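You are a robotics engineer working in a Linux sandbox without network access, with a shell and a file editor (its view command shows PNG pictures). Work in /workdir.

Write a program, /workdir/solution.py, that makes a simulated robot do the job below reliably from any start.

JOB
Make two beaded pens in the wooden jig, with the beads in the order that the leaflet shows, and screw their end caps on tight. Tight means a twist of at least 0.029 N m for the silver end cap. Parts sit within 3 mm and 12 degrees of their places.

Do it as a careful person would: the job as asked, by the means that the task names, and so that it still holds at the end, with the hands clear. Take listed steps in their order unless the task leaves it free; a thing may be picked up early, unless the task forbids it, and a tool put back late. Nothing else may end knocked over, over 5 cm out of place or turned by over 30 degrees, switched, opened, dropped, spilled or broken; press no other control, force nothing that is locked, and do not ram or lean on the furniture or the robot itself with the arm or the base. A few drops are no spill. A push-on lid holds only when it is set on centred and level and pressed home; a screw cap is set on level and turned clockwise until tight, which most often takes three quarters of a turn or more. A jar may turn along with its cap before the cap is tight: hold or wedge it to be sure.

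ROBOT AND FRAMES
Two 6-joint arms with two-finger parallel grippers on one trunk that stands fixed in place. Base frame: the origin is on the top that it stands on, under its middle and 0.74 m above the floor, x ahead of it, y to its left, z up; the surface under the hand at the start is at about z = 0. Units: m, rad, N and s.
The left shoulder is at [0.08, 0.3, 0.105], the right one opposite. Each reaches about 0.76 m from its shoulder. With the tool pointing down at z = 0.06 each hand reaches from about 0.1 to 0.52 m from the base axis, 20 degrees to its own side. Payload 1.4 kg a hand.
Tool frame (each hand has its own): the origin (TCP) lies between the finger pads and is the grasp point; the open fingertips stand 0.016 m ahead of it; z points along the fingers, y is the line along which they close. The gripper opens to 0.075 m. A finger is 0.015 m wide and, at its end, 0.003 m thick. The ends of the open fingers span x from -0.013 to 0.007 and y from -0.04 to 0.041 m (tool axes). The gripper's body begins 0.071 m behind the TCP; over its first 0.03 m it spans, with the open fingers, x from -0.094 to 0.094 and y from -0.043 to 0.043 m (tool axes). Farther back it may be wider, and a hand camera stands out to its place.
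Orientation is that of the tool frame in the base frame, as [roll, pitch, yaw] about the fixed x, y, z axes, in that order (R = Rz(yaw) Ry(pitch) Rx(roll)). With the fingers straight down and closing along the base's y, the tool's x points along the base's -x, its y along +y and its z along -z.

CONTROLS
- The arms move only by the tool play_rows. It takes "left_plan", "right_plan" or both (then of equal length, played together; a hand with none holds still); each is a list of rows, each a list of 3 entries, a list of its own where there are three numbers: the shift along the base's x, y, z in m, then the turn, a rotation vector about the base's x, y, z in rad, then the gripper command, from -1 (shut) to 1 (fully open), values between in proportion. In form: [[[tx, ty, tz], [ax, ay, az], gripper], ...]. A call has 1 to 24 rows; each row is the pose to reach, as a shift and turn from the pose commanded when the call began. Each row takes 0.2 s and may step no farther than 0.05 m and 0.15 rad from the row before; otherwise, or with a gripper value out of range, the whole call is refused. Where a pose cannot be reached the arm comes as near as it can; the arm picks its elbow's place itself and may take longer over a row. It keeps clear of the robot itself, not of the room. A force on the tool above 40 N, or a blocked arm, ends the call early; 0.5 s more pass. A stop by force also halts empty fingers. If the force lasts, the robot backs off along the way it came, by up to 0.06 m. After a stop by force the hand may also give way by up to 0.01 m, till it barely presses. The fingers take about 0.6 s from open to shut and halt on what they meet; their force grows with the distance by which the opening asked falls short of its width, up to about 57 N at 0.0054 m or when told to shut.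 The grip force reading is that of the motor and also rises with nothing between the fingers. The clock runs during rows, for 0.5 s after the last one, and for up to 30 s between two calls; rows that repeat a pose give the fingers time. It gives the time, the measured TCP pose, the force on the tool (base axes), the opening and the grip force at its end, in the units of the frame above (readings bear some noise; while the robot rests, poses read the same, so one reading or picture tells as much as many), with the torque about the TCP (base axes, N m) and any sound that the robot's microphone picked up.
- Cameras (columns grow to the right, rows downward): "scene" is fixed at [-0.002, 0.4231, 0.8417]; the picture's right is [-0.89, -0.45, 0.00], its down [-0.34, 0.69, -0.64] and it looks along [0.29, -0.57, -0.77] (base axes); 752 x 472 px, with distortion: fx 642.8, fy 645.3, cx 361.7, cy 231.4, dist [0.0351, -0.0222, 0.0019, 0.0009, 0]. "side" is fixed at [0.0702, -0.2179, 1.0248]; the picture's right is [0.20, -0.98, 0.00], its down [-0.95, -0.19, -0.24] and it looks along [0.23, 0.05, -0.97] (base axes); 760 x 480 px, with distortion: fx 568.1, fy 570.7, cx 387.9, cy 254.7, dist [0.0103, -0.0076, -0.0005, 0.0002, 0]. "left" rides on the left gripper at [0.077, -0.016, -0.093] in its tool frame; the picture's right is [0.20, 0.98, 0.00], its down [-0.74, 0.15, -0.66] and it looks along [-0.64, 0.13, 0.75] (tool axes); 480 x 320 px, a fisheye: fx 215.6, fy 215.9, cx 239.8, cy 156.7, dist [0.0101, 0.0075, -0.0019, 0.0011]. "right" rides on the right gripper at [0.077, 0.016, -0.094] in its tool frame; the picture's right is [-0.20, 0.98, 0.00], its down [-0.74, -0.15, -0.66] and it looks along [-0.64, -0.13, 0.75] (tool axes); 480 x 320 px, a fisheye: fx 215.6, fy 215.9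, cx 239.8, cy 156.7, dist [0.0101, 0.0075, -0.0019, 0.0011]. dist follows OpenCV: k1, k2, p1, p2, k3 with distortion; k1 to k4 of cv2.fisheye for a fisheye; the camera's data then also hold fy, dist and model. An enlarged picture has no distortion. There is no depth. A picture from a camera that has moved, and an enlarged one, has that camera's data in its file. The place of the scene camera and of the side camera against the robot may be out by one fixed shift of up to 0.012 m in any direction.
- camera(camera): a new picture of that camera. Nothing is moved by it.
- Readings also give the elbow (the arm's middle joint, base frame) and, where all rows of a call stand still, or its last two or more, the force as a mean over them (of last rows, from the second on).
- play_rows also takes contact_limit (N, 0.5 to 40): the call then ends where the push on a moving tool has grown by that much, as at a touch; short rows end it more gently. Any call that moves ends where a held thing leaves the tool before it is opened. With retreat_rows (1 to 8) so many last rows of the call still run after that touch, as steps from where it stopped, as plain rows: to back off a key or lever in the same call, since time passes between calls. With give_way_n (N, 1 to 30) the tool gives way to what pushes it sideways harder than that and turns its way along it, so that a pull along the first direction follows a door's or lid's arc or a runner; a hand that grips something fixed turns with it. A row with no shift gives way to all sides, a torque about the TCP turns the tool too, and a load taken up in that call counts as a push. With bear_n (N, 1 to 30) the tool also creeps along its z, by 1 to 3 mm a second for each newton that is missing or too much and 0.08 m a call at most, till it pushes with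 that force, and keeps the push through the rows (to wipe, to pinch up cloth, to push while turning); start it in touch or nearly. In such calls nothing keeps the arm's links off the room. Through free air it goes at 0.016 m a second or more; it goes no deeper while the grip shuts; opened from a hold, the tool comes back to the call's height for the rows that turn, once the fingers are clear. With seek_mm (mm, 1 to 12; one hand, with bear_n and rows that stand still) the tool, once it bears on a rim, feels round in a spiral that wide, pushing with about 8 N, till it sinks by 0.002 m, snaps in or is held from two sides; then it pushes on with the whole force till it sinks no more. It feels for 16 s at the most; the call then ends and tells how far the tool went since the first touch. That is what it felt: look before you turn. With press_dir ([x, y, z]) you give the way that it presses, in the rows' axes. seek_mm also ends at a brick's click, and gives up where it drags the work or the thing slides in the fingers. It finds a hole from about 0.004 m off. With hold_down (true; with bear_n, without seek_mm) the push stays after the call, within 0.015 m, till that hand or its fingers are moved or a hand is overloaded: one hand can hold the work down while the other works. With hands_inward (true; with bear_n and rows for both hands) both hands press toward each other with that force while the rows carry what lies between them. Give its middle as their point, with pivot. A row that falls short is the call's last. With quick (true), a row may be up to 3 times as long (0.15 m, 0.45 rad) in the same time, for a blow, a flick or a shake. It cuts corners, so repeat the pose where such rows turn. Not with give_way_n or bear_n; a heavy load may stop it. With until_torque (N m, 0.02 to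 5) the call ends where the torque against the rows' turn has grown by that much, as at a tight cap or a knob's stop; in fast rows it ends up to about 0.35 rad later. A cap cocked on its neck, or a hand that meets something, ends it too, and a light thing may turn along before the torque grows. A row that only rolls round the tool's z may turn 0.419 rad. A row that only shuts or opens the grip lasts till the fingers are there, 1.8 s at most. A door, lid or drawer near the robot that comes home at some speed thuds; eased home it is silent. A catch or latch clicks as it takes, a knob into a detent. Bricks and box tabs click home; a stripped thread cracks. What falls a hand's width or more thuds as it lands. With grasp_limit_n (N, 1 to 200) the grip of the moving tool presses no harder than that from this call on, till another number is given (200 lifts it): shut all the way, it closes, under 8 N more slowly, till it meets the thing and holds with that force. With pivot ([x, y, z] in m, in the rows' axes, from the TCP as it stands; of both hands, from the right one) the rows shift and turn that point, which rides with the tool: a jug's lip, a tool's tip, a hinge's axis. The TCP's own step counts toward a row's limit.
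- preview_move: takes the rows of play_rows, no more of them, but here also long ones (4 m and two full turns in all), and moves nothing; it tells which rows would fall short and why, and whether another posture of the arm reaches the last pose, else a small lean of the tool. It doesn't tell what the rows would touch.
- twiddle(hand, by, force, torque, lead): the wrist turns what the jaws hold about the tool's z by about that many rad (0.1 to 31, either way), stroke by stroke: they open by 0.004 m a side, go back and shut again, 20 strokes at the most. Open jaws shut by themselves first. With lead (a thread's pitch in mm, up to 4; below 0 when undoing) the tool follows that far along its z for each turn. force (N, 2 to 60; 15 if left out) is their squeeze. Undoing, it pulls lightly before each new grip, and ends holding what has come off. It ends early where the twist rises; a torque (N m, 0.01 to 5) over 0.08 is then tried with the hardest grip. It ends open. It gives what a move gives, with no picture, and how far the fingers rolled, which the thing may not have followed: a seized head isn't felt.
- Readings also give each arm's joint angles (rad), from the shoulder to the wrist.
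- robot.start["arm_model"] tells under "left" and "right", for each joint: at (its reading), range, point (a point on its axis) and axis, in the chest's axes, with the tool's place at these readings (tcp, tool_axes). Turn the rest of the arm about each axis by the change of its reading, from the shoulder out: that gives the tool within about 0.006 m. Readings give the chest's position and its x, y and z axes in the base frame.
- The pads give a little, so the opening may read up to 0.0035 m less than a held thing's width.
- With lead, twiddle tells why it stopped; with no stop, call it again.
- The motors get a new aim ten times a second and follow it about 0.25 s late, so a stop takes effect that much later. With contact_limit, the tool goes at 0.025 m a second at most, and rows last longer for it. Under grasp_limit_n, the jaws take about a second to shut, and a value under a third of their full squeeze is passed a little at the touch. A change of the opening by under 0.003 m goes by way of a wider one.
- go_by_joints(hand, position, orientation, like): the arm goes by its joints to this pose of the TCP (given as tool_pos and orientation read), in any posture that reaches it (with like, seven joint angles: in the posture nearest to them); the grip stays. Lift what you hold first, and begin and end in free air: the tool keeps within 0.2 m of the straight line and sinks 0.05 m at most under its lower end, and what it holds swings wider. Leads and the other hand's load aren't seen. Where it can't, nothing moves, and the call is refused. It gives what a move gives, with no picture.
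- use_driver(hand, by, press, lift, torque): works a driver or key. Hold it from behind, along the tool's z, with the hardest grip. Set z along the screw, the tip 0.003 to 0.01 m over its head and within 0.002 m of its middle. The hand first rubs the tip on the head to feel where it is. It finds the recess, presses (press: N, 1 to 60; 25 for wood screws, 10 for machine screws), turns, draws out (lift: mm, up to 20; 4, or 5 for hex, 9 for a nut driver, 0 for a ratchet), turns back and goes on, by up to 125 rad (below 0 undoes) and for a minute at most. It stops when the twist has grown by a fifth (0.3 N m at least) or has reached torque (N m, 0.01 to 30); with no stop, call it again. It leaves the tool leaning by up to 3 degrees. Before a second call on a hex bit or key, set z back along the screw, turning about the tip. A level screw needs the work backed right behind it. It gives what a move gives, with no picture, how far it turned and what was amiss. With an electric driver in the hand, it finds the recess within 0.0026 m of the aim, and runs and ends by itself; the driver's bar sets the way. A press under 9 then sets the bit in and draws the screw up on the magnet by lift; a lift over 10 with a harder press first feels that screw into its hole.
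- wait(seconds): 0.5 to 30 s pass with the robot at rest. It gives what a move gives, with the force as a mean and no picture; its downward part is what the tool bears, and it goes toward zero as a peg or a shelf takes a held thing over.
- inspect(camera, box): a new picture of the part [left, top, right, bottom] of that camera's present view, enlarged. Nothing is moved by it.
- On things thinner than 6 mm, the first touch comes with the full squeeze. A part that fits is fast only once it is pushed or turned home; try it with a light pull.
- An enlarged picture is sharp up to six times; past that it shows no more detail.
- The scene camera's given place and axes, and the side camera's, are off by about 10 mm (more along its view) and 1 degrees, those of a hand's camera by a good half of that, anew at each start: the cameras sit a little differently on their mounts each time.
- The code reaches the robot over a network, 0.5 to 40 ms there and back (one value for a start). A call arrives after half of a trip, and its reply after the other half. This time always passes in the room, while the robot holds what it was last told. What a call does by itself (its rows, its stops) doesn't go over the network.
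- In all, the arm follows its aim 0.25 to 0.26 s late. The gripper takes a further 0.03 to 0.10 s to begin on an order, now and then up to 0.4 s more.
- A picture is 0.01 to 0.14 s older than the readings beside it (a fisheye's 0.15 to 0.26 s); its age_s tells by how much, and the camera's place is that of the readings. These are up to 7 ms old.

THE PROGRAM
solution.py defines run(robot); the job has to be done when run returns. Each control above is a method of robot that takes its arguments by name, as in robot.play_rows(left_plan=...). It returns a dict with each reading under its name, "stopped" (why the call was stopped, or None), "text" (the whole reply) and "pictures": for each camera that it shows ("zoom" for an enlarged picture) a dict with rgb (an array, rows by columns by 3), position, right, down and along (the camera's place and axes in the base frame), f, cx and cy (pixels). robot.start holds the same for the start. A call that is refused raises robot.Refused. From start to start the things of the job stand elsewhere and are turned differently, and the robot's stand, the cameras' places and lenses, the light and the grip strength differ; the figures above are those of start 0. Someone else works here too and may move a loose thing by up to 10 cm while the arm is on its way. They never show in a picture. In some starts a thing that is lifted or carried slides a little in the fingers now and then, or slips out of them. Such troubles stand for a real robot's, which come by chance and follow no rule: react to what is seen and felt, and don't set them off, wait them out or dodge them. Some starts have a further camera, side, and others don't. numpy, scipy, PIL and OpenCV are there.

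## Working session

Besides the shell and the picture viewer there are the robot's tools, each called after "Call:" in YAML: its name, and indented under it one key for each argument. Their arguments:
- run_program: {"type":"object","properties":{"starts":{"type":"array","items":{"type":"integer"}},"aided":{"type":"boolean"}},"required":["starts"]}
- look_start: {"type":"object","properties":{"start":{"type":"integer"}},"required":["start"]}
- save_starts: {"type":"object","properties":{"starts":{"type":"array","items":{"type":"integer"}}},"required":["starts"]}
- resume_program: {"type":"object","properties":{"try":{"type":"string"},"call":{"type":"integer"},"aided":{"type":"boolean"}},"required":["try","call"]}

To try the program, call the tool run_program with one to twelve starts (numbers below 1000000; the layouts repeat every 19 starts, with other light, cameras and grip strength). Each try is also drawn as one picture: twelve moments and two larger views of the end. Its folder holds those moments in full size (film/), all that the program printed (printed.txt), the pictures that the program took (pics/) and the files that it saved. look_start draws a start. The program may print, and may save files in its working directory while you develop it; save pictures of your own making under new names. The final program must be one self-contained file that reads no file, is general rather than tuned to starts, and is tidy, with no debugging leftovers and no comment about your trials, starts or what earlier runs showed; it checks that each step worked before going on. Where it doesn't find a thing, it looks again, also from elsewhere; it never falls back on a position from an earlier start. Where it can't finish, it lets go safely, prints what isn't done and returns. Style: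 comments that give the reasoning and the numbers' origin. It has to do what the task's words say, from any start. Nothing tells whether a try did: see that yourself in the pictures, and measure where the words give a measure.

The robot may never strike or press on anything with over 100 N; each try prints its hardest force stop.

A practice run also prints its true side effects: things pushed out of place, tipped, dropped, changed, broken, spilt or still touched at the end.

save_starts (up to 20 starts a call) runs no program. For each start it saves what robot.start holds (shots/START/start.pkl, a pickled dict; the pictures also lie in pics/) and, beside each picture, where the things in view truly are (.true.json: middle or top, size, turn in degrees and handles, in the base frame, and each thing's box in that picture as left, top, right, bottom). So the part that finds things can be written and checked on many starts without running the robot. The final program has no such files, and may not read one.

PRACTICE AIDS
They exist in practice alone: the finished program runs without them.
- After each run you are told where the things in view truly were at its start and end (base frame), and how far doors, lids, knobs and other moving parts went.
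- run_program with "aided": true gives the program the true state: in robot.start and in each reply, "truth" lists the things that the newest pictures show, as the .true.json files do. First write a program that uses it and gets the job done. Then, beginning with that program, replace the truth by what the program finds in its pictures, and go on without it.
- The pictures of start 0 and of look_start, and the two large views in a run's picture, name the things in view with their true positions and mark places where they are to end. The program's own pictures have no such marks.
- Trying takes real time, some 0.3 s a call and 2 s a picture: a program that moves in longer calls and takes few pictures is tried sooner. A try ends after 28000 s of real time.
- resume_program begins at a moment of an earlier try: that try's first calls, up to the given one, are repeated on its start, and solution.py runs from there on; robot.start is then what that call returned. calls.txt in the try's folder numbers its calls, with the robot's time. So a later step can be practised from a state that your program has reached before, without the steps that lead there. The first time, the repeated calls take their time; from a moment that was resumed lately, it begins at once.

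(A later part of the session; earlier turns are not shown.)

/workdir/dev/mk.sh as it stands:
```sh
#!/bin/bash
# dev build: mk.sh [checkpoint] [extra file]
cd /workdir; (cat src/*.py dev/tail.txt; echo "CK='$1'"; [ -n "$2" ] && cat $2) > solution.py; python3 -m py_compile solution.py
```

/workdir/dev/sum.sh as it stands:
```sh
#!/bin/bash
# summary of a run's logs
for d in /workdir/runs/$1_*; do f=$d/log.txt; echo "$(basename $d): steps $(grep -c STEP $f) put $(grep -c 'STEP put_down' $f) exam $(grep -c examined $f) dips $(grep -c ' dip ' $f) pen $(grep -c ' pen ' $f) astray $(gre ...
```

```bash
cd /workdir && sed -n 330,660p src/i_job.py; cat dev/tail.txt
```

```text
        part.axis, part.examined = likely_axis(sightings, kind), True
        found = [(view, *spot_part(view, kind, seen, part.axis, 3 * MM)) for view, seen in sightings]
        log("examined", part.axis, *[share for _, _, share in found])
        if max([share for _, _, share in found], default=0) < 0.5:
            self.scene.rejected.append(part)
            raise Lost(f"the {kind.name} is not where it was seen")
        height = self.scene.floor(part.centre) + part.rest()
        part.centre = np.median([view.on_plane(view.project(seen), height) for view, seen, _ in found], 0)

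    def look_at(self, arm, part, R):
        """Where a part is for the hand just above it; None if it is not seen to lie as was thought.

        The lowest clear view places it best, but from there something may stand in the way, or the bore not show.
        """
        kind, pad = part.kind, pad_point(R, part.rest(), part.kind.radius)
        clear = 0.56        # of a cap on its side, no more than half matches the outline of one that stands
        places, sure = [], part.examined or kind is CAP
        for height in (0.028, 0.05, 0.07):
            arm.line(part.centre + height * UP, R, pad)
            view = arm.zoom(part.centre, 0.028)
            seen, _ = spot_part(view, kind, part.centre, part.axis, 15 * MM)
            seen, share = range_by_size(view, lambda at: part_outline(view, kind, at, part.axis), seen, 3 * MM, 0.08)
            log("seen", share, bore_shows(view, kind, seen, part.axis), has_colour(view, kind, seen), seen - part.centre)
            if share > (0.4 if part.examined else clear) and has_colour(view, kind, seen) \
                    and view.holds(view.project(seen), pixels_for(view, seen, kind.radius)):
                # The size tells the distance better than the table does, whose height the arm knows only roughly.
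                toward = view.on_plane(view.project(seen), part.centre[2]) - seen
                places.append((min(share, clear), seen + unit(toward) * min(norm(toward) / 4, 1.5 * MM)))
                sure = sure or bore_shows(view, kind, seen, part.axis) > 0
                if sure and share > clear:
                    break
        return max(places, key=lambda place: place[0])[1] if places and sure else None

    def fetch_part(self, pen, kind):
        """Pick up a part of the kind that a pen needs next."""
        part = next((part for part in self.scene.parts if part.kind is kind), None)
        if part is None:
            self.scene.rejected.clear()
            if self.sits_on(pen, kind):
                return pen.parts.append(kind)
            raise Lost(f"no {kind.name} is to be seen")
        pick = self.plan_pick(part, pen)
        if pick is None:
            self.scene.rejected.append(part)
            raise Lost(f"the {kind.name} is out of reach")
        _, arm, q, R, direct = pick
        log("pick", part.centre, part.axis, arm.side, pick.cost, bearing(R[:, 1]) - np.pi / 2, np.arcsin(-R[2, 0]), direct)
        arm.set_jaws(opening(kind))
        self.space.travel(arm, *q)
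        centre = self.look_at(arm, part, R)
        if centre is None:
            part.failed += [R] * part.examined
            return self.examine(part)
        self.come_down(arm, centre, R, pad_point(R, part.rest(), kind.radius), 2 * kind.radius)
        arm.shut(PINCH)
        log("width", arm.width)
        if not holds(arm, kind, 3.5 * MM):
            part.failed.append(R)
            part.examined = False
            arm.open(opening(kind))
            arm.shift(0.04 * UP)
            raise Trouble(f"the fingers missed the {kind.name}")
        p, R = arm.pose()
        centre = p + R @ (R.T @ (centre - p) * [1, 0, 1])
        axis = unit(R @ (R.T @ part.axis * [1, 0, 1])) if part.axis is not UP else UP
        axis = -axis if kind is not CAP and axis @ R[:, 2] > 0 else axis
        arm.grip = Grip(arm, kind, centre - axis * kind.height / 2, frame_about(axis),
                        2 * (direct and holds(arm, kind, 1.8 * MM)))
        self.scene.parts.remove(part)
        self.scene.update()
        arm.shift(0.05 * UP)

    def free_spots(self, arm, point, height, attitudes, room):
        """Free places on the table, and the postures that set a point of the tool down there in these attitudes.

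        Returns their costs, postures, attitudes, places, and the directions from the nearest arm's base.
        They lie well within reach, even if a thing is then moved by a hand's width.
        """
        ways = np.array([heading(yaw) * far for far in (0.27, 0.31, 0.35, 0.39) for yaw in np.linspace(-1, 0.3, 8)])
        ways = np.r_[ways, ways * [1, -1, 1]]
        spots = np.repeat([other.chain.base for other in self.rig.arms], len(ways) // 2, 0) + ways
        free = np.flatnonzero(self.space.gaps(spots + room * UP) > room - 1 * MM)
        which, how = np.repeat(free, len(attitudes)), np.tile(np.arange(len(attitudes)), len(free))
        places = spots[which] + height * UP - attitudes[how] @ point
        q, cost = self.rate(arm, [places + 0.05 * UP, places + 3 * MM * UP], attitudes[how],
                            arm.grip.kind and opening(arm.grip.kind))
        cost += contortion(q) + norm(spots[which] - arm.pose()[0])
        return cost, q, attitudes[how], spots[which], unit(ways[which])

    def put_down(self, grip):
        """Set a part down in a free place where a hand gets at it well, and as nearly upright as the table allows."""
        arm, kind = grip.arm, grip.kind
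        axis = grip.axes[:, 2]
        bank = np.arctan(axis[1] / (axis[2] - 1e-9))
        upright, middle = upright_tilt(kind, turn(EX * bank) @ axis), grip.point + axis * kind.height / 2
        tips = np.concatenate([on_finger(FINGER_TIP, side, grip.width) for side in (-1, 1)])
        options = []
        for tilt in {np.clip(upright, low, TILTS[-1]) for low in (-0.6, -0.3)}:
            attitudes, lean = np.array([attitude(yaw, tilt, bank) for yaw in AROUND[::2]]), abs(upright - tilt)
            lowest = max(Part(kind, middle, axis=attitudes[0] @ axis).rest(), ((middle - tips) @ attitudes[0, 2]).max())
            cost, q, R, spots, outward = self.free_spots(arm, middle, lowest, attitudes, 0.06)
            # If it falls back on its side, the end that belongs on top is to face an arm.
            cost += 8 * lean + 2 * (lean > 0.4) * (unit(level(R @ axis)) * outward).sum(1)
            options += zip(cost, q, R, spots + lowest * UP, [lean] * len(cost))
        cost, q, R, spot, lean = cheapest(options, 45, Trouble(f"there is no place to put the {kind.name} down"))
        log("put", spot, cost, upright, lean)
        self.space.travel(arm, *q)
        arm.line(spot - 1 * MM * UP, R, middle, pace=8 * MM)
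        p, R = arm.pose()
        part = Part(kind, level(p + R @ middle), axis=UP if lean < 0.7 else unit(level(R @ axis)))
        part.centre[2] = part.rest()
        self.let_go(grip, opening(kind))
        arm.shift(0.05 * UP)
        self.scene.parts.insert(0, part)
        self.scene.update()

    def lay_down(self, grip):
        """Lay a blank on the table, as nearly flat as the hand can turn it, and so that a hand can take it well."""
        arm, axis = grip.arm, grip.axes[:, 2]
        tilt = np.clip(np.arctan(-axis[2] / axis[0]), TILTS[0], TILTS[-1])
        attitudes, middle = np.array([attitude(yaw, tilt) for yaw in AROUND[::2]]), grip.point + axis * BARREL_MIDDLE
        lowest = np.r_[grip.balls()[:, :3] - attitudes[0, 2] * BARREL, FINGER_TIP]
        height = ((middle - lowest) @ attitudes[0, 2]).max()
        cost, q, R, spots, _ = self.free_spots(arm, middle, height, attitudes, 0.065)
        again = np.array([attitude(bearing(rod), -0.56) for rod in R @ axis])
        stages = [spots + 0.07 * UP, spots + 0.02 * UP]
        cost += np.min([self.rate(other, stages, again, 0.028)[1] for other in self.rig.arms], 0)
        cost, q, R, spot = cheapest(zip(cost, q, R, spots), 75, Trouble("there is no place to lay the blank down"))
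        log("lay", spot, cost, R @ axis)
        self.space.travel(arm, *q)
        arm.line(spot + height * UP, R, middle, pace=8 * MM)
        self.let_go(grip, 0.03)
        arm.shift(0.05 * UP)
        arm.barred.clear()
        self.scene.blanks.append(Pen(UP, 0).lay(spot + FLAT * UP, unit(level(R @ axis))))
        self.scene.update()

    def thread(self, grip, pen):
        """Put a part onto a pen's rod, let go, and see that it has come to rest in its place."""
        arm, kind, tip = grip.arm, grip.kind, pen.along(PEN_LENGTH)
        grip.tries -= 1
        attitudes = turn(np.outer(AROUND, UP)) @ grip.axes.T
        stations, costs = self.stations(arm, grip.point, tip, (25 * MM, 3 * MM), attitudes, grip.width + 0.01, [pen])
        arms = self.take_posts(arm, tip, stations, costs)
        threading = Threading(arms, grip, pen)
        try:
            threading.work_on()
            pen.seen_with(threading.tip)
        except Lost:
            pass        # it may have dropped onto the rod
        except Trouble:
            arms[1].barred.append(arms[1].q)
            if not threading.is_on:
                arm.shift(0.025 * UP, pace=5 * MM)
                raise
        self.let_go(grip, opening(kind))
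        arm.shift(0.03 * UP - 0.02 * arm.pose()[1][:, 2])
        if not self.sits_on(pen, kind, arms[1]):
            raise Lost(f"the {kind.name} did not stay on the rod")
        pen.parts.append(kind)
        self.scene.update()

    def sits_on(self, pen, kind, *watchers):
        """Whether a part is in its place on a pen, as a watcher or else a hand from another side sees it."""
        centre = pen.along(pen.seat(kind) - 5 * MM)
        views = itertools.chain((arm.zoom(centre, 0.028) for arm in watchers),
                                self.look_round(centre, (0.45, 0.7), [pen], 3))
        return any(shows_on(view, pen, kind) for view in views)

    # ---- screwing

    def strokes(self, pen, centre):
        """The runs of headings through which a hand can turn the cap, clockwise; the longer, the cheaper."""
        options, yaws = [], np.arange(np.pi, -np.pi, -STROKE_STEP)
        for arm, tilt in itertools.product(self.rig.arms, (0.35, 0.45, 0.55, 0.65, 0.75)):
            attitudes = np.array([attitude(yaw, tilt) for yaw in yaws])
            pad = pad_point(attitudes[0], CAP.height / 2 - 1 * MM)
            places = centre - attitudes @ pad
            q, cost = self.rate(arm, [places + 0.025 * UP, places], attitudes, 0.03, [pen])
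            runs, count = ndimage.label((cost - arm.dread(q[:, 0]) < 1.2) & (arm.leeway(q).min(1) > 0.07))
            for run in range(1, count + 1):
                index = np.flatnonzero(runs == run)
                index = index[max(0, (len(index) - STROKE) // 2):][:STROKE]
                first = q[index[0]]
                options.append((5 * tilt - len(index) + arm.dread(first[0]), arm, first, attitudes[index], pad))
        return options

    def screw(self, pen):
        """Turn the cap, stroke by stroke, till it has sunk by its thread's length and the fingers slip on it.

        The thread is four turns of 0.5 mm. Pinched with 16 N the cap slips at 0.07 N m: over twice the twist
        that is asked for, and too little to wrench the pen round in the jig.
        """
        centre = pen.along(pen.seat(CAP))
        _, arm, q, attitudes, pad = cheapest(self.strokes(pen, centre), -3, Trouble("no hand can turn the cap"))
        log("strokes", arm.side, len(attitudes), np.arcsin(-attitudes[0][2, 0]))
        self.space.travel(self.rig.other(arm), TUCKED)
        arm.set_jaws(0.03)
        self.space.travel(arm, *q)
        arm.line(centre + 0.012 * UP, attitudes[0], pad)

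        def sweep(order):
            arm.follow(arm.postures(centre - order @ pad, order, arm.q)[0][::-2][::-1])

        turns, misses, gaps, before = 0, 0, [], pen.sunk
        while not pen.tight and turns < 8 and misses < 3:
            view = arm.zoom(centre - 6 * MM * UP, 0.02)
            cap, share = range_by_size(view, lambda at: part_outline(view, CAP, at), centre, 6 * MM, 0.04)
            if share > 0.35:
                gaps.append((turns, gap_under(view, cap)))
                # One picture tells the cap's direction well, but its distance only roughly.
                centre = view.eye + unit(cap - view.eye) * (0.8 * norm(centre - view.eye) + 0.2 * norm(cap - view.eye))
            log("cap", turns, share, gaps[-1][1] * 1000 if gaps else 0, cap - centre, pen.sunk * 1000)
            if not turns:
                arm.line(centre, attitudes[0], pad)
            arm.nudge(pad, centre, 1.5 * MM, 1 * MM, tries=3)
            arm.shut(16)
            if holds(arm, CAP, 1.8 * MM):
                sweep(attitudes)
            log("stroke", arm.width)
            if holds(arm, CAP, 1.8 * MM):
                turns, misses = turns + (len(attitudes) - 1) * STROKE_STEP / (2 * np.pi), 0
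            else:
                misses += 1
            arm.open(0.03)
            # It counts as tight if it had already sunk most of the way a turn and a half ago.
            earlier = [gap for then, gap in gaps if 0.9 < turns - then < 2.2]
            if len(gaps) > 3 and earlier:
                pen.sunk = before + np.median([gap + PITCH * then for then, gap in gaps[:3]]) - np.median(earlier)
            pen.tight = turns > 5 and pen.sunk > 1.3 * MM
            if not pen.tight and norm(turn_of(arm.pose()[1] @ attitudes[0].T)) > 0.2:
                sweep(attitudes[::-1])
        arm.shift(0.025 * UP)
        if not pen.tight:
            arm.barred.append(q[0])
            pen.tries += 1
            if not self.sits_on(pen, CAP):
                pen.parts.remove(CAP)
                pen.sunk = pen.tries = 0
                raise Lost("the cap has come off")
            raise Trouble("the cap is not seen to sink")

    # ---- the order of the steps

    def next_step(self):
        """What to do next, and with what: both blanks first, then the parts on either pen in turn; None when done."""
        scene = self.scene
        grip = next((arm.grip for arm in self.rig.arms if arm.grip), None)
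        if not scene.holes:
            return scene.first_survey, ()
        if scene.stale:
            return scene.survey_again, ()
        if None in scene.pens:
            return (self.seat_blank if grip.tries else self.lay_down, (grip,)) if grip else (self.fetch_blank, ())
        for pen in scene.pens:
            if CAP in pen.parts and not pen.tight and pen.tries < 3:
                return self.screw, (pen,)
        pen = min(scene.pens, key=lambda pen: len(pen.parts))
        if grip:
            return (self.thread, (grip, pen)) if grip.tries else (self.put_down, (grip,))
        if CAP not in pen.parts:
            return self.fetch_part, (pen, (BEADS + (CAP,))[len(pen.parts)])

    def undone(self):
        pens = [pen for pen in self.scene.pens if pen]
        return ["a blank is not in the jig"] * (2 - len(pens)) \
            + [f"a pen lacks its {kind.name}" for pen in pens for kind in (BEADS + (CAP,))[len(pen.parts):]] \
            + ["an end cap is not tight" for pen in pens if CAP in pen.parts and not pen.tight]

    def attempt(self, step, *arguments):
        """Take a step. If it fails, the state of things decides on the next one."""
        try:
            step(*arguments)
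        except (Trouble, self.rig.robot.Refused, ValueError, IndexError, cv2.error) as trouble:
            # The last three come of pictures that show nothing to fit.
            log("TROUBLE", trouble, "" if isinstance(trouble, Trouble) else traceback.format_exc()[-700:])
            print(f"Trouble: {trouble}")
            self.scene.stale |= isinstance(trouble, Lost)

    def do(self):
        """Work till the pens are made or nothing gets on; then put down what is held and take the hands away."""
        tried = Counter()
        while (step := self.next_step()) and tried[state := tuple(self.undone())] < PATIENCE:
            tried[state] += 1
            self.attempt(step[0], *step[1])
        for arm in self.rig.arms:
            if arm.grip:
                self.attempt(self.put_down if arm.grip.kind else self.lay_down, arm.grip)
            self.attempt(self.space.travel, arm, TUCKED)
        print("Not done: " + "; ".join(self.undone()) if self.undone() else "Both pens are made.")
        log("LEFT", *self.undone())


def cheapest(options, limit, trouble):
    """Of some tuples that begin with a cost, the cheapest."""
    best = min(options, key=lambda option: option[0], default=[np.inf])
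    if best[0] > limit:
        raise trouble
    return best


def allowed(picks):
    """A list of the cheapest pick that the robot lets its arm make, if there is one."""
    picks = sorted((pick for pick in picks if pick.cost < 60), key=lambda pick: pick.cost)[:60]
    return list(itertools.islice((pick for pick in picks if all(map(pick.arm.may_stand, pick.posture[::-1]))), 1))


def contortion(postures):
    """A small cost for a wrist that is bent sideways or rolled, where the calibration holds less well."""
    return 0.15 * (postures[:, 0, 5] ** 2 + (postures[:, 0, 4] - np.pi / 2) ** 2)


def opening(kind):
    return 2 * kind.radius + 14 * MM


def holds(arm, kind, within):
    """Whether the fingers' opening is that of a part; the pads give by about 0.7 mm."""
    return abs(arm.width - 2 * kind.radius + 0.7 * MM) < within


def upright_tilt(kind, axis):
    """The tool's tilt at which a part with this axis in the tool stands. A bead may stand on either end."""
    tilt = np.arctan2(-axis[..., 0], -axis[..., 2])
    return tilt if kind is CAP else wrap(2 * tilt) / 2


def run(robot):
    Job(robot).do()


# ================= dev harness
import sys, os, pickle, io, traceback, time
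sys.path.insert(0, '/workdir/dev')
from rec import Rec, read
ROB = [None]; NFIT = [0]; LOGF = [None]
def log(*a):
    def f(x):
        if isinstance(x, np.ndarray): return '[' + ' '.join('%.1f' % (v * 1000) for v in x.ravel()) + ']'
        if isinstance(x, (float, np.floating)): return '%.3g' % x
        return str(x)
    r = ROB[0]; line = '%d/%ds f%d ' % (r.n + r.base, r.t, NFIT[0]) + ' '.join(map(f, a)) if r else ' '.join(map(f, a))
    if LOGF[0]: LOGF[0].write(line + '\n'); LOGF[0].flush()
    else: print(line)
class Pk(pickle.Pickler):
    def persistent_id(s, o):
        if isinstance(o, Rec): return 'ROB'
        if o is UP: return 'UP'
        if isinstance(o, (type, Kind)):
            for k, v in globals().items():
                if v is o and (isinstance(o, Kind) or o.__module__ == Job.__module__): return k
class Up(pickle.Unpickler):
    def persistent_load(s, k): return ROB[0] if k == 'ROB' else globals()[k]
View.__getstate__ = lambda s: {k: v for k, v in s.__dict__.items() if k not in ('edges', 'logs')}
def checkpoint(job):
    if ROB[0].robot:
        with open('ck%04d.pkl' % (ROB[0].n + ROB[0].base), 'wb') as f: Pk(f).dump(job)
_fit = Edges.fit
FITS = []
def fit(s, outline, anchor, reach, *a, **k):
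    f = _fit(s, outline, anchor, reach, *a, **k); v = s.view
    if getattr(v, 'num', None) is None: v.num = NFIT[0]; NFIT[0] += 1; v.over = v.rgb.copy()
    if len(outline) and (reach < 12 or not getattr(v, 'twice', 0)) and not globals().get('QUIET'):
        z = ((outline[:, :2] - anchor) @ [1, 1j]) * f.scale * np.exp(1j * f.turn); p = np.round(np.c_[z.real, z.imag] + f.pixel).astype(int)
        p = p[v.holds(p)]; v.over[p[:, 1], p[:, 0]] = (0, 255, 0) if f.share > 0.4 else (255, 0, 0)
        cv2.imwrite(FITDIR + '/%03d.jpg' % v.num, v.over[::-1, ::-1, ::-1], [1, 92])
    return f
View.__getstate__ = lambda s: {k: v for k, v in s.__dict__.items() if k not in ('edges', 'logs', 'over', 'num')}
Edges.fit = fit
_next = Job.next_step
def next_step(s):
    if s.scene.holes: checkpoint(s)
    st = _next(s)
    if st: log('STEP', st[0].__name__, *[getattr(x, 'name', x) for x in st[1] if not isinstance(x, (Pen, Grip))])
    return st
Job.next_step = next_step
def run(robot, ck=None):
    global FITDIR
    ck = ck or CK; FITDIR = 'fit' if not isinstance(robot, Rec) else '/workdir/tmp/fit'; os.makedirs(FITDIR, exist_ok=True)
    ROB[0] = robot if isinstance(robot, Rec) else Rec(robot); ROB[0].t = 0
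    if ROB[0].robot: LOGF[0] = open('log.txt', 'w')
    ROB[0].base = int(ck[-8:-4]) - ROB[0].n if ck else 0
    try:
        job = Up(open('/workdir/runs/' + ck, 'rb')).load() if ck else Job(ROB[0])
        ROB[0].job = job
        (DEV if 'DEV' in globals() else Job.do)(job)
    except SystemExit: pass
    except BaseException:
        log(traceback.format_exc()[-1500:])
    log('END')
```

```bash
cd /workdir && dev/mk.sh && tail -3 solution.py
```

```text
        log(traceback.format_exc()[-1500:])
    log('END')
CK=''
```

Call:
run_program:
  starts: [222,223,224,225,226,227]

```text
start 222: the program ran to its end; ended at 1108 s after 874 calls; force stops 0; side effects: none; picture: runs/064_start222/film.png
truly, at the start (base frame, m): pen blank middle [0.471, 0.302, 0.082], turned -113.0 degrees; purple round bead middle [0.167, 0.367, 0.008], turned 45.0 degrees; black daisy bead middle [0.307, 0.326, 0.019], turned -162.0 degrees; yellow drum bead middle [0.235, 0.18, 0.007], turned 14.0 degrees; pink round bead middle [0.289, 0.2, 0.007], turned -110.0 degrees; pen blank middle [0.441, 0.237, 0.082], turned -113.0 degrees; purple round bead middle [0.357, -0.203, 0.008], turned -74.0 degrees; black daisy bead middle [0.398, -0.14, 0.009], turned -13.0 degrees; yellow drum bead middle [0.1, 0.026, 0.007], turned -82.0 degrees; pink round bead middle [0.367, -0.031, 0.007], turned -88.0 degrees; silver end cap middle [0.359, 0.371, 0.006], turned -87.0 degrees; silver end cap middle [0.396, 0.056, 0.007], turned -153.0 degrees; pen blank rack middle [0.456, 0.27, 0.02], turned -113.0 degrees; bead board middle [0.273, 0.306, 0.008], turned -90.0 degrees; bearing cover middle [0.315, 0.45, 0.005], turned -87.0 degrees; catch tray middle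 [0.43, 0.475, 0.009], turned -90.0 degrees
truly, at the end (base frame, m): pen blank middle [0.275, 0.1, 0.082], turned 146.0 degrees; purple round bead middle [0.274, 0.101, 0.1], turned -77.0 degrees; black daisy bead middle [0.275, 0.019, 0.117], turned 145.0 degrees; yellow drum bead middle [0.275, 0.019, 0.133], turned 28.0 degrees; pink round bead middle [0.275, 0.101, 0.146], turned -134.0 degrees; pen blank middle [0.275, 0.02, 0.082], turned 147.0 degrees; purple round bead middle [0.275, 0.019, 0.1], turned -54.0 degrees; black daisy bead middle [0.274, 0.1, 0.117], turned -9.0 degrees; yellow drum bead middle [0.275, 0.101, 0.133], turned -33.0 degrees; pink round bead middle [0.275, 0.019, 0.146], turned -79.0 degrees; silver end cap middle [0.275, 0.019, 0.159], turned 139.0 degrees; silver end cap middle [0.275, 0.1, 0.159], turned 139.0 degrees; bead board middle [0.273, 0.306, 0.008], turned -90.0 degrees; bead board middle [0.255, -0.14, 0.008], turned -90.0 degrees; bearing cover middle [0.315, 0.45, 0.005], turned -87.0 degrees; crank handle middle [0.187, 0.471, 0.009], turned -90.0 degrees
Both pens are made.

start 223: the program ran to its end; ended at 1249 s after 1029 calls; force stops 0; side effects: none; picture: runs/064_start223/film.png
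truly, at the start (base frame, m): pen blank middle [0.494, 0.061, 0.082], turned -91.0 degrees; purple round bead middle [0.68, -0.014, 0.008], turned -6.0 degrees; black daisy bead middle [0.203, 0.09, 0.009], turned 160.0 degrees; yellow drum bead middle [0.354, 0.058, 0.017], turned 152.0 degrees; pink round bead middle [0.272, 0.071, 0.007], turned 15.0 degrees; pen blank middle [0.489, -0.01, 0.082], turned -91.0 degrees; purple round bead middle [0.257, -0.397, 0.008], turned 179.0 degrees; black daisy bead middle [0.209, -0.328, 0.009], turned 114.0 degrees; yellow drum bead middle [0.298, -0.135, 0.007], turned 2.0 degrees; pink round bead middle [0.251, -0.073, 0.007], turned -136.0 degrees; silver end cap middle [0.406, 0.149, 0.007], turned 59.0 degrees; silver end cap middle [0.234, -0.243, 0.007], turned 45.0 degrees; bearing cover middle [0.415, 0.31, 0.005], turned -93.0 degrees; bearing cover middle [0.415, 0.25, 0.005], turned -87.0 degrees; bead board middle [0.355, -0.34, 0.008], turned -90.0 degrees; crank handle middle [0.287, 0.271, 0.009], turned -90.0 degrees
truly, at the end (base frame, m): pen blank middle [0.375, -0.18, 0.082], turned -88.0 degrees; purple round bead middle [0.374, -0.1, 0.1], turned -35.0 degrees; black daisy bead middle [0.374, -0.1, 0.117], turned 132.0 degrees; yellow drum bead middle [0.374, -0.1, 0.133], turned 119.0 degrees; pink round bead middle [0.375, -0.181, 0.146], turned -18.0 degrees; pen blank middle [0.375, -0.1, 0.082], turned -90.0 degrees; purple round bead middle [0.375, -0.181, 0.1], turned -94.0 degrees; black daisy bead middle [0.375, -0.181, 0.117], turned -156.0 degrees; yellow drum bead middle [0.375, -0.18, 0.133], turned -6.0 degrees; pink round bead middle [0.374, -0.1, 0.146], turned -164.0 degrees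; silver end cap middle [0.374, -0.1, 0.159], turned 135.0 degrees; silver end cap middle [0.375, -0.181, 0.159], turned 14.0 degrees; crank handle middle [0.287, 0.271, 0.009], turned -90.0 degrees; thumb nut middle [0.275, 0.44, 0.008], turned 90.0 degrees; bead board middle [0.355, -0.34, 0.008], turned -90.0 degrees; bearing cover middle [0.415, 0.31, 0.005], turned -93.0 degrees
Trouble: the load has slipped out of the fingers
Trouble: the cap is not seen to sink
Both pens are made.

start 224: the program ran to its end; ended at 1162 s after 888 calls; force stops 0; side effects: none; picture: runs/064_start224/film.png
truly, at the start (base frame, m): pen blank middle [0.446, 0.227, 0.082], turned -108.0 degrees; purple round bead middle [0.245, -0.108, 0.008], turned 1.0 degrees; black daisy bead middle [0.278, 0.294, 0.009], turned 71.0 degrees; yellow drum bead middle [0.223, 0.072, 0.007], turned 25.0 degrees; pink round bead middle [0.375, 0.054, 0.007], turned -122.0 degrees; pen blank middle [0.421, 0.159, 0.082], turned -108.0 degrees; purple round bead middle [0.208, -0.247, 0.008], turned -46.0 degrees; black daisy bead middle [0.221, -0.31, 0.009], turned -143.0 degrees; yellow drum bead middle [0.388, -0.094, 0.007], turned 47.0 degrees; pink round bead middle [0.379, -0.006, 0.007], turned -9.0 degrees; silver end cap middle [0.226, -0.012, 0.007], turned 135.0 degrees; silver end cap middle [0.379, -0.166, 0.006], turned 166.0 degrees; bearing cover middle [0.365, 0.35, 0.005], turned -87.0 degrees; pen blank rack middle [0.434, 0.193, 0.02], turned -108.0 degrees; bead board middle [0.321, -0.242, 0.008], turned -90.0 degrees; leaflet middle [0.546, -0.234, 0.133], turned -90.0 degrees
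truly, at the end (base frame, m): pen blank middle [0.325, 0.0, 0.082], turned 152.0 degrees; purple round bead middle [0.325, -0.08, 0.1], turned -4.0 degrees; black daisy bead middle [0.325, -0.08, 0.117], turned -15.0 degrees; yellow drum bead middle [0.325, 0.0, 0.133], turned 26.0 degrees; pink round bead middle [0.325, -0.08, 0.146], turned -97.0 degrees; pen blank middle [0.325, -0.08, 0.082], turned 145.0 degrees; purple round bead middle [0.325, 0.0, 0.1], turned 44.0 degrees; black daisy bead middle [0.325, 0.0, 0.117], turned -44.0 degrees; yellow drum bead middle [0.325, -0.08, 0.133], turned 97.0 degrees; pink round bead middle [0.325, 0.0, 0.146], turned -116.0 degrees; silver end cap middle [0.325, 0.0, 0.159], turned 42.0 degrees; silver end cap middle [0.325, -0.08, 0.159], turned 133.0 degrees; crank handle middle [0.237, 0.371, 0.009], turned -90.0 degrees; bead board middle [0.321, -0.243, 0.008], turned -90.0 degrees; bearing cover middle [0.365, 0.35, 0.005], turned -87.0 degrees; bead board middle [0.305, 0.16, 0.008], turned -90.0 degrees
Trouble: no posture serves both hands at the jig
Trouble: no posture serves both hands at the jig
Both pens are made.

start 225: the program ran to its end; ended at 1047 s after 841 calls; force stops 0; side effects: none; picture: runs/064_start225/film.png
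truly, at the start (base frame, m): pen blank middle [0.491, 0.255, 0.082], turned -93.0 degrees; purple round bead middle [0.27, 0.153, 0.008], turned -172.0 degrees; black daisy bead middle [0.442, 0.108, 0.009], turned 71.0 degrees; yellow drum bead middle [0.336, 0.29, 0.017], turned -118.0 degrees; pink round bead middle [0.62, 0.19, 0.007], turned 45.0 degrees; pen blank middle [0.484, 0.183, 0.082], turned -93.0 degrees; purple round bead middle [0.433, -0.182, 0.008], turned -79.0 degrees; black daisy bead middle [0.327, -0.335, 0.009], turned 128.0 degrees; yellow drum bead middle [0.266, -0.143, 0.007], turned 107.0 degrees; pink round bead middle [0.426, 0.008, 0.007], turned 114.0 degrees; silver end cap middle [0.297, 0.012, 0.007], turned -147.0 degrees; silver end cap middle [0.439, -0.074, 0.007], turned -91.0 degrees; bead board middle [0.373, 0.242, 0.008], turned -98.0 degrees; pen blank rack middle [0.487, 0.219, 0.02], turned -93.0 degrees; bearing cover middle [0.415, 0.4, 0.005], turned -87.0 degrees; bead board middle [0.355, -0.19, 0.008], turned -90.0 degrees
truly, at the end (base frame, m): pen blank middle [0.375, 0.05, 0.082], turned -94.0 degrees; purple round bead middle [0.375, 0.05, 0.1], turned 144.0 degrees; black daisy bead middle [0.375, 0.05, 0.117], turned 101.0 degrees; yellow drum bead middle [0.375, 0.05, 0.133], turned -161.0 degrees; pink round bead middle [0.374, -0.03, 0.146], turned -45.0 degrees; pen blank middle [0.375, -0.03, 0.082], turned -155.0 degrees; purple round bead middle [0.375, -0.03, 0.1], turned -66.0 degrees; black daisy bead middle [0.375, -0.03, 0.117], turned 172.0 degrees; yellow drum bead middle [0.374, -0.03, 0.133], turned 99.0 degrees; pink round bead middle [0.375, 0.049, 0.146], turned -85.0 degrees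; silver end cap middle [0.375, 0.05, 0.159], turned 47.0 degrees; silver end cap middle [0.375, -0.03, 0.159], turned 129.0 degrees; crank handle middle [0.287, 0.421, 0.009], turned -90.0 degrees; bead board middle [0.373, 0.241, 0.008], turned -99.0 degrees; bead board middle [0.355, -0.19, 0.008], turned -90.0 degrees; bearing cover middle [0.415, 0.4, 0.005], turned -87.0 degrees
Trouble: no posture serves both hands at the jig
Trouble: no posture serves both hands at the jig
Both pens are made.

start 226: the program ran to its end; ended at 1144 s after 920 calls; force stops 0; side effects: none; picture: runs/064_start226/film.png
truly, at the start (base frame, m): pen blank middle [0.511, 0.198, 0.082], turned -63.0 degrees; purple round bead middle [0.443, 0.288, 0.008], turned 39.0 degrees; black daisy bead middle [0.394, 0.283, 0.009], turned 127.0 degrees; yellow drum bead middle [0.319, 0.026, 0.007], turned -147.0 degrees; pink round bead middle [0.246, 0.001, 0.007], turned -2.0 degrees; pen blank middle [0.542, 0.132, 0.082], turned -63.0 degrees; purple round bead middle [0.465, -0.236, 0.008], turned -160.0 degrees; black daisy bead middle [0.255, -0.297, 0.009], turned 124.0 degrees; yellow drum bead middle [0.232, -0.181, 0.007], turned 174.0 degrees; pink round bead middle [0.222, -0.046, 0.007], turned 81.0 degrees; silver end cap middle [0.187, 0.036, 0.007], turned -107.0 degrees; silver end cap middle [0.159, -0.134, 0.007], turned 68.0 degrees; bearing cover middle [0.415, 0.35, 0.005], turned -87.0 degrees; bead board middle [0.355, -0.24, 0.008], turned -90.0 degrees; bearing cover middle [0.415, 0.41, 0.005], turned -93.0 degrees; crank handle middle [0.287, 0.371, 0.009], turned -90.0 degrees
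truly, at the end (base frame, m): pen blank middle [0.375, -0.08, 0.082], turned -95.0 degrees; purple round bead middle [0.375, -0.08, 0.1], turned -58.0 degrees; black daisy bead middle [0.375, 0.0, 0.117], turned 26.0 degrees; yellow drum bead middle [0.375, -0.08, 0.133], turned 176.0 degrees; pink round bead middle [0.374, -0.08, 0.146], turned -34.0 degrees; pen blank middle [0.375, 0.0, 0.082], turned -95.0 degrees; purple round bead middle [0.375, 0.0, 0.1], turned -135.0 degrees; black daisy bead middle [0.375, -0.08, 0.117], turned -173.0 degrees; yellow drum bead middle [0.375, 0.0, 0.133], turned 129.0 degrees; pink round bead middle [0.375, 0.0, 0.146], turned -32.0 degrees; silver end cap middle [0.375, 0.0, 0.159], turned 134.0 degrees; silver end cap middle [0.375, -0.08, 0.159], turned 6.0 degrees; crank handle middle [0.287, 0.371, 0.009], turned -90.0 degrees; bead board middle [0.355, -0.24, 0.008], turned -90.0 degrees; bead board middle [0.355, 0.16, 0.008], turned -90.0 degrees; bearing cover middle [0.415, 0.35, 0.005], turned -87.0 degrees
Trouble: the purple bead is not where it was seen
Both pens are made.

start 227: the program ran to its end; ended at 1277 s after 1000 calls; force stops 0; side effects: none; picture: runs/064_start227/film.png
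truly, at the start (base frame, m): pen blank middle [0.491, 0.286, 0.082], turned -106.0 degrees; purple round bead middle [0.308, 0.292, 0.018], turned -20.0 degrees; black daisy bead middle [0.348, 0.277, 0.019], turned -61.0 degrees; yellow drum bead middle [0.614, 0.168, 0.007], turned 52.0 degrees; pink round bead middle [0.289, 0.139, 0.007], turned 127.0 degrees; pen blank middle [0.469, 0.217, 0.082], turned -106.0 degrees; purple round bead middle [0.339, -0.249, 0.008], turned 106.0 degrees; black daisy bead middle [0.448, 0.029, 0.009], turned 119.0 degrees; yellow drum bead middle [0.405, -0.254, 0.007], turned 131.0 degrees; pink round bead middle [0.187, -0.076, 0.007], turned 147.0 degrees; silver end cap middle [0.538, 0.132, 0.007], turned 115.0 degrees; silver end cap middle [0.201, 0.098, 0.007], turned -54.0 degrees; bead board middle [0.338, 0.297, 0.008], turned -108.0 degrees; pen blank rack middle [0.48, 0.252, 0.02], turned -106.0 degrees; bearing cover middle [0.415, 0.45, 0.005], turned -87.0 degrees; bead board middle [0.355, -0.14, 0.008], turned -90.0 degrees
truly, at the end (base frame, m): pen blank middle [0.375, 0.1, 0.082], turned -156.0 degrees; purple round bead middle [0.375, 0.1, 0.1], turned -45.0 degrees; black daisy bead middle [0.375, 0.02, 0.117], turned -108.0 degrees; yellow drum bead middle [0.375, 0.02, 0.133], turned -20.0 degrees; pink round bead middle [0.375, 0.02, 0.146], turned 49.0 degrees; pen blank middle [0.375, 0.02, 0.082], turned 144.0 degrees; purple round bead middle [0.375, 0.02, 0.1], turned 133.0 degrees; black daisy bead middle [0.375, 0.1, 0.117], turned -13.0 degrees; yellow drum bead middle [0.374, 0.1, 0.133], turned 154.0 degrees; pink round bead middle [0.375, 0.1, 0.146], turned 179.0 degrees;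 silver end cap middle [0.375, 0.1, 0.159], turned -20.0 degrees; silver end cap middle [0.375, 0.02, 0.159], turned -170.0 degrees; bead board middle [0.338, 0.297, 0.008], turned -108.0 degrees; crank handle middle [0.287, 0.471, 0.009], turned -90.0 degrees; bead board middle [0.355, -0.14, 0.008], turned -90.0 degrees; bearing cover middle [0.415, 0.45, 0.005], turned -87.0 degrees
Trouble: no posture serves both hands at the jig
Trouble: no posture serves both hands at the jig
Trouble: no posture serves both hands at the jig
Trouble: no posture serves both hands at the jig
Trouble: no posture serves both hands at the jig
Trouble: no posture serves both hands at the jig
Trouble: no posture serves both hands at the jig
Trouble: no posture serves both hands at the jig
Trouble: no posture serves both hands at the jig
Trouble: no posture serves both hands at the jig
Both pens are made.
```

```bash
cd /workdir && dev/sum.sh 064; grep -n -B8 -A6 "TROUBLE" runs/064_start223/log.txt | cut -c1-200
```

```text
064_start222: steps 30 put 1 exam 1 dips 11 pen 6 astray 0 strokes left:23 left:23  sunk 1.9@4.89 2.24@4.89 | 
064_start223: steps 32 put 1 exam 0 dips 11 pen 6 astray 1 strokes right:23 right:23 right:23  sunk 1.94@4.89 sink@the 1.55@4.89 | load has slipped out of the fingers ;cap is not seen to sink ;
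064_start224: steps 34 put 2 exam 1 dips 10 pen 6 astray 0 strokes right:23 left:23  sunk 2.09@4.89 1.87@4.89 | posture serves both hands at the jig ;posture serves both hands at the jig ;
064_start225: steps 31 put 1 exam 0 dips 10 pen 6 astray 0 strokes right:23 left:23  sunk 1.67@4.89 1.33@4.89 | posture serves both hands at the jig ;posture serves both hands at the jig ;
064_start226: steps 29 put 0 exam 1 dips 10 pen 6 astray 0 strokes right:23 left:23  sunk 1.47@4.89 2.53@4.89 | purple bead is not where it was seen ;
064_start227: steps 47 put 5 exam 0 dips 10 pen 6 astray 0 strokes left:23 left:23  sunk 1.84@4.89 0.847@7.94 | posture serves both hands at the jig ;posture serves both hands at the jig ;posture serves both hands at the jig ;posture serves both hands at the jig ;posture serves both hands at the jig ;posture serves both hands at the jig ;posture serves both hands at the jig ;posture serves both hands at the jig ;posture serves both hands at the jig ;posture serves both hands at the jig ;
185-651/762s f118 stroke 0.012
186-653/764s f118 STEP fetch_part end cap
187-655/764s f118 pick [408.0 148.0 6.5] [0.0 0.0 1000.0] right 0.721 0.873 0.55 True
188-660/771s f119 seen 0.722 0 True [-3.8 -2.9 4.0]
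189-665/776s f119 down [-0.7 -1.8 0.4]
190-666/777s f119 width 0.0123
191-667/779s f119 ASTRAY stopped in row 5 (right hand): the held thing left the tool; the commanded pose is now the measured one [0.6 7.3 -24.1 19.0 1.8 0.7]
192-668/780s f119 slip [400.3 142.2 66.9]
193:669/781s f119 TROUBLE the load has slipped out of the fingers 
194-669/781s f119 STEP survey_again
195-753/852s f119 chart end406,148
196-753/852s f119 STEP fetch_part end cap
197-755/852s f119 pick [406.0 148.0 6.5] [0.0 0.0 1000.0] right 0.721 0.873 0.55 True
198-760/869s f120 seen 0.701 0 True [-3.8 -4.2 4.5]
199-762/871s f120 down [1.0 1.3 0.7]
--
215-823/916s f137 strokes right 23 0.45
216-830/924s f138 cap 0 0.414 4.22 [0.1 3.4 -1.9] 0
217-834/928s f138 stroke 0.0001
218-837/930s f139 cap 0 0.306 4.22 [3.5 3.8 -2.2] 0
219-840/934s f139 stroke 0.0001
220-843/936s f140 cap 0 0.319 4.22 [2.6 5.9 -3.7] 0
221-848/942s f140 stroke 0.0001
222-856/953s f141 on 0.693 [-2.0 0.2 1.9] True
223:856/953s f141 TROUBLE the cap is not seen to sink 
224-856/953s f141 STEP screw
225-856/953s f141 strokes right 23 0.75
226-863/964s f142 cap 0 0.536 1.76 [-0.4 -7.8 2.3] 0
227-868/974s f142 stroke 0.0116
228-873/981s f143 cap 0.306 0.703 2 [-0.1 -1.8 0.3] 0
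229-879/992s f143 stroke 0.012
```

```bash
cd /workdir && grep -n -E "STEP|TROUBLE|posts|pick|put " runs/064_start227/log.txt | cut -c1-200; grep -n -B6 -A8 "TROUBLE" runs/064_start224/log.txt | cut -c1-200
```

```text
1:0/0s f0 STEP first_survey
3:63/48s f6 STEP fetch_blank
6:71/71s f7 STEP seat_blank
7:71/71s f7 posts left 3.88 0.00736 [1.5 1.6 1.8]
17:102/103s f15 STEP fetch_blank
20:109/113s f16 STEP seat_blank
21:109/113s f16 posts left 3.79 0.000225 [1.6 1.8 1.9]
32:142/142s f24 STEP fetch_part purple bead
33:144/142s f24 pick [337.6 -248.8 7.4] [0.0 0.0 1000.0] right 0.721 0.175 0.55 True
37:154/152s f25 STEP thread
38:154/152s f25 posts right 2.64 0.000347 [1.1 1.3]
44:177/168s f32 STEP fetch_part purple bead
45:179/168s f32 pick [311.8 300.2 17.4] [0.0 0.0 1000.0] left 0.627 0 0.55 True
49:188/179s f33 STEP thread
50:188/179s f33 posts left 2.65 0.000192 [1.5 1.6]
56:211/200s f40 STEP fetch_part daisy bead
57:213/200s f40 pick [352.0 280.0 18.9] [0.0 0.0 1000.0] left 0.624 -0.349 0.55 True
61:222/210s f41 STEP thread
62:222/210s f41 posts left 2.66 0.000127 [1.3 1.4]
69:256/238s f50 STEP fetch_part daisy bead
70:258/238s f50 pick [454.0 30.0 8.9] [0.0 0.0 1000.0] right 1.41 -4.54 0.55 True
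74:270/255s f51 STEP thread
75:270/255s f51 TROUBLE no posture serves both hands at the jig 
76:270/255s f51 STEP thread
77:270/255s f51 TROUBLE no posture serves both hands at the jig 
78:270/255s f51 STEP put_down
79:270/255s f51 put [270.6 28.3 8.9] 0.591 0.554 0
80:275/266s f51 STEP fetch_part daisy bead
81:277/266s f51 pick [269.7 28.4 8.9] [0.0 0.0 1000.0] left 0.721 -0.873 0.55 True
85:288/279s f52 STEP thread
86:288/279s f52 posts left 2.65 0.000247 [1.5 1.6]
92:314/299s f59 STEP fetch_part yellow bead
93:316/299s f59 pick [614.5 167.2 7.0] [0.0 0.0 1000.0] left 0.906 0 0.55 True
97:326/311s f60 STEP thread
98:326/311s f60 posts left 2.66 0.000152 [1.3 1.4]
104:349/332s f67 STEP fetch_part yellow bead
105:351/332s f67 pick [403.9 -255.4 7.0] [0.0 0.0 1000.0] right 0.74 0.175 0.55 True
109:360/343s f68 STEP thread
110:360/343s f68 TROUBLE no posture serves both hands at the jig 
111:360/343s f68 STEP thread
112:360/343s f68 TROUBLE no posture serves both hands at the jig 
113:360/343s f68 STEP put_down
114:360/343s f68 put [409.0 -274.9 7.1] 0.362 0.557 0
115:365/349s f68 STEP fetch_part yellow bead
116:367/349s f68 pick [412.0 -274.5 7.0] [0.0 0.0 1000.0] right 0.739 0 0.55 True
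120:376/357s f69 STEP thread
121:376/357s f69 TROUBLE no posture serves both hands at the jig 
122:376/357s f69 STEP thread
123:376/357s f69 TROUBLE no posture serves both hands at the jig 
124:376/357s f69 STEP put_down
125:376/357s f69 put [409.0 -274.9 7.1] 0.429 0.556 0
126:381/363s f69 STEP fetch_part yellow bead
127:383/363s f69 pick [409.8 -275.6 7.0] [0.0 0.0 1000.0] right 0.739 0 0.55 True
131:393/372s f70 STEP thread
132:393/372s f70 TROUBLE no posture serves both hands at the jig 
133:393/372s f70 STEP thread
134:393/372s f70 TROUBLE no posture serves both hands at the jig 
135:393/372s f70 STEP put_down
136:393/372s f70 put [409.0 -274.9 7.0] 0.425 0.557 0
137:398/378s f70 STEP fetch_part yellow bead
138:400/378s f70 pick [408.6 -275.0 7.0] [0.0 0.0 1000.0] right 0.739 0 0.55 True
142:409/387s f71 STEP thread
143:409/387s f71 TROUBLE no posture serves both hands at the jig 
144:409/387s f71 STEP thread
145:409/387s f71 TROUBLE no posture serves both hands at the jig 
146:409/387s f71 STEP put_down
147:409/387s f71 put [409.0 -274.9 7.0] 0.419 0.559 0
148:414/392s f71 STEP fetch_part yellow bead
149:416/392s f71 pick [408.7 -274.7 7.0] [0.0 0.0 1000.0] right 0.739 0 0.55 True
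153:425/400s f72 STEP thread
154:425/400s f72 posts right 10.2 7.37 [0.5 0.7]
160:449/419s f79 STEP fetch_part pink bead
161:451/419s f79 pick [288.0 140.6 6.3] [0.0 0.0 1000.0] right 0.72 1.05 0.55 True
165:462/433s f80 STEP thread
166:462/433s f80 posts right 2.64 0.000433 [1.1 1.3]
172:485/452s f87 STEP fetch_part pink bead
173:487/452s f87 pick [186.2 -76.1 6.3] [0.0 0.0 1000.0] left 0.721 -1.22 0.55 True
177:499/469s f88 STEP thread
178:499/469s f88 posts left 2.65 0.000199 [1.5 1.6]
184:522/489s f95 STEP fetch_part end cap
185:524/489s f95 pick [202.0 98.0 6.5] [0.0 0.0 1000.0] right 0.721 1.22 0.55 True
189:535/505s f96 STEP thread
190:535/505s f96 posts right 2.64 0.000364 [1.1 1.2]
196:561/526s f103 STEP screw
232:722/808s f120 STEP fetch_part end cap
233:724/808s f120 pick [544.0 134.0 6.5] [0.0 0.0 1000.0] left 0.916 -0.349 0.55 True
237:734/821s f121 STEP thread
238:734/821s f121 posts left 2.67 0.000184 [1.5 1.6]
244:759/842s f128 STEP screw
118-412/409s f82 pick [380.2 -3.5 6.3] [0.0 0.0 1000.0] left 6.27 0.349 0.25 True
119-417/416s f83 seen 0.466 0.5 False [0.7 1.5 1.7]
120-420/418s f84 seen 0.594 0.5 True [-0.0 1.0 2.0]
121-422/421s f84 down [0.1 0.2 2.0]
122-423/423s f84 width 0.0151
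123-424/424s f84 STEP thread
124:424/424s f84 TROUBLE no posture serves both hands at the jig 
125-424/424s f84 STEP thread
126:424/424s f84 TROUBLE no posture serves both hands at the jig 
127-424/424s f84 STEP put_down
128-424/424s f84 put [227.5 39.1 6.3] 0.489 0.251 0
129-429/436s f84 STEP fetch_part pink bead
130-431/436s f84 pick [229.2 39.8 6.3] [0.0 0.0 1000.0] right 0.721 1.05 0.55 True
131-438/448s f85 seen 0.756 0.5 True [-3.0 -3.9 4.3]
132-440/451s f85 down [-0.8 -1.0 0.4]
133-441/452s f85 width 0.0152
134-442/454s f85 STEP thread
```

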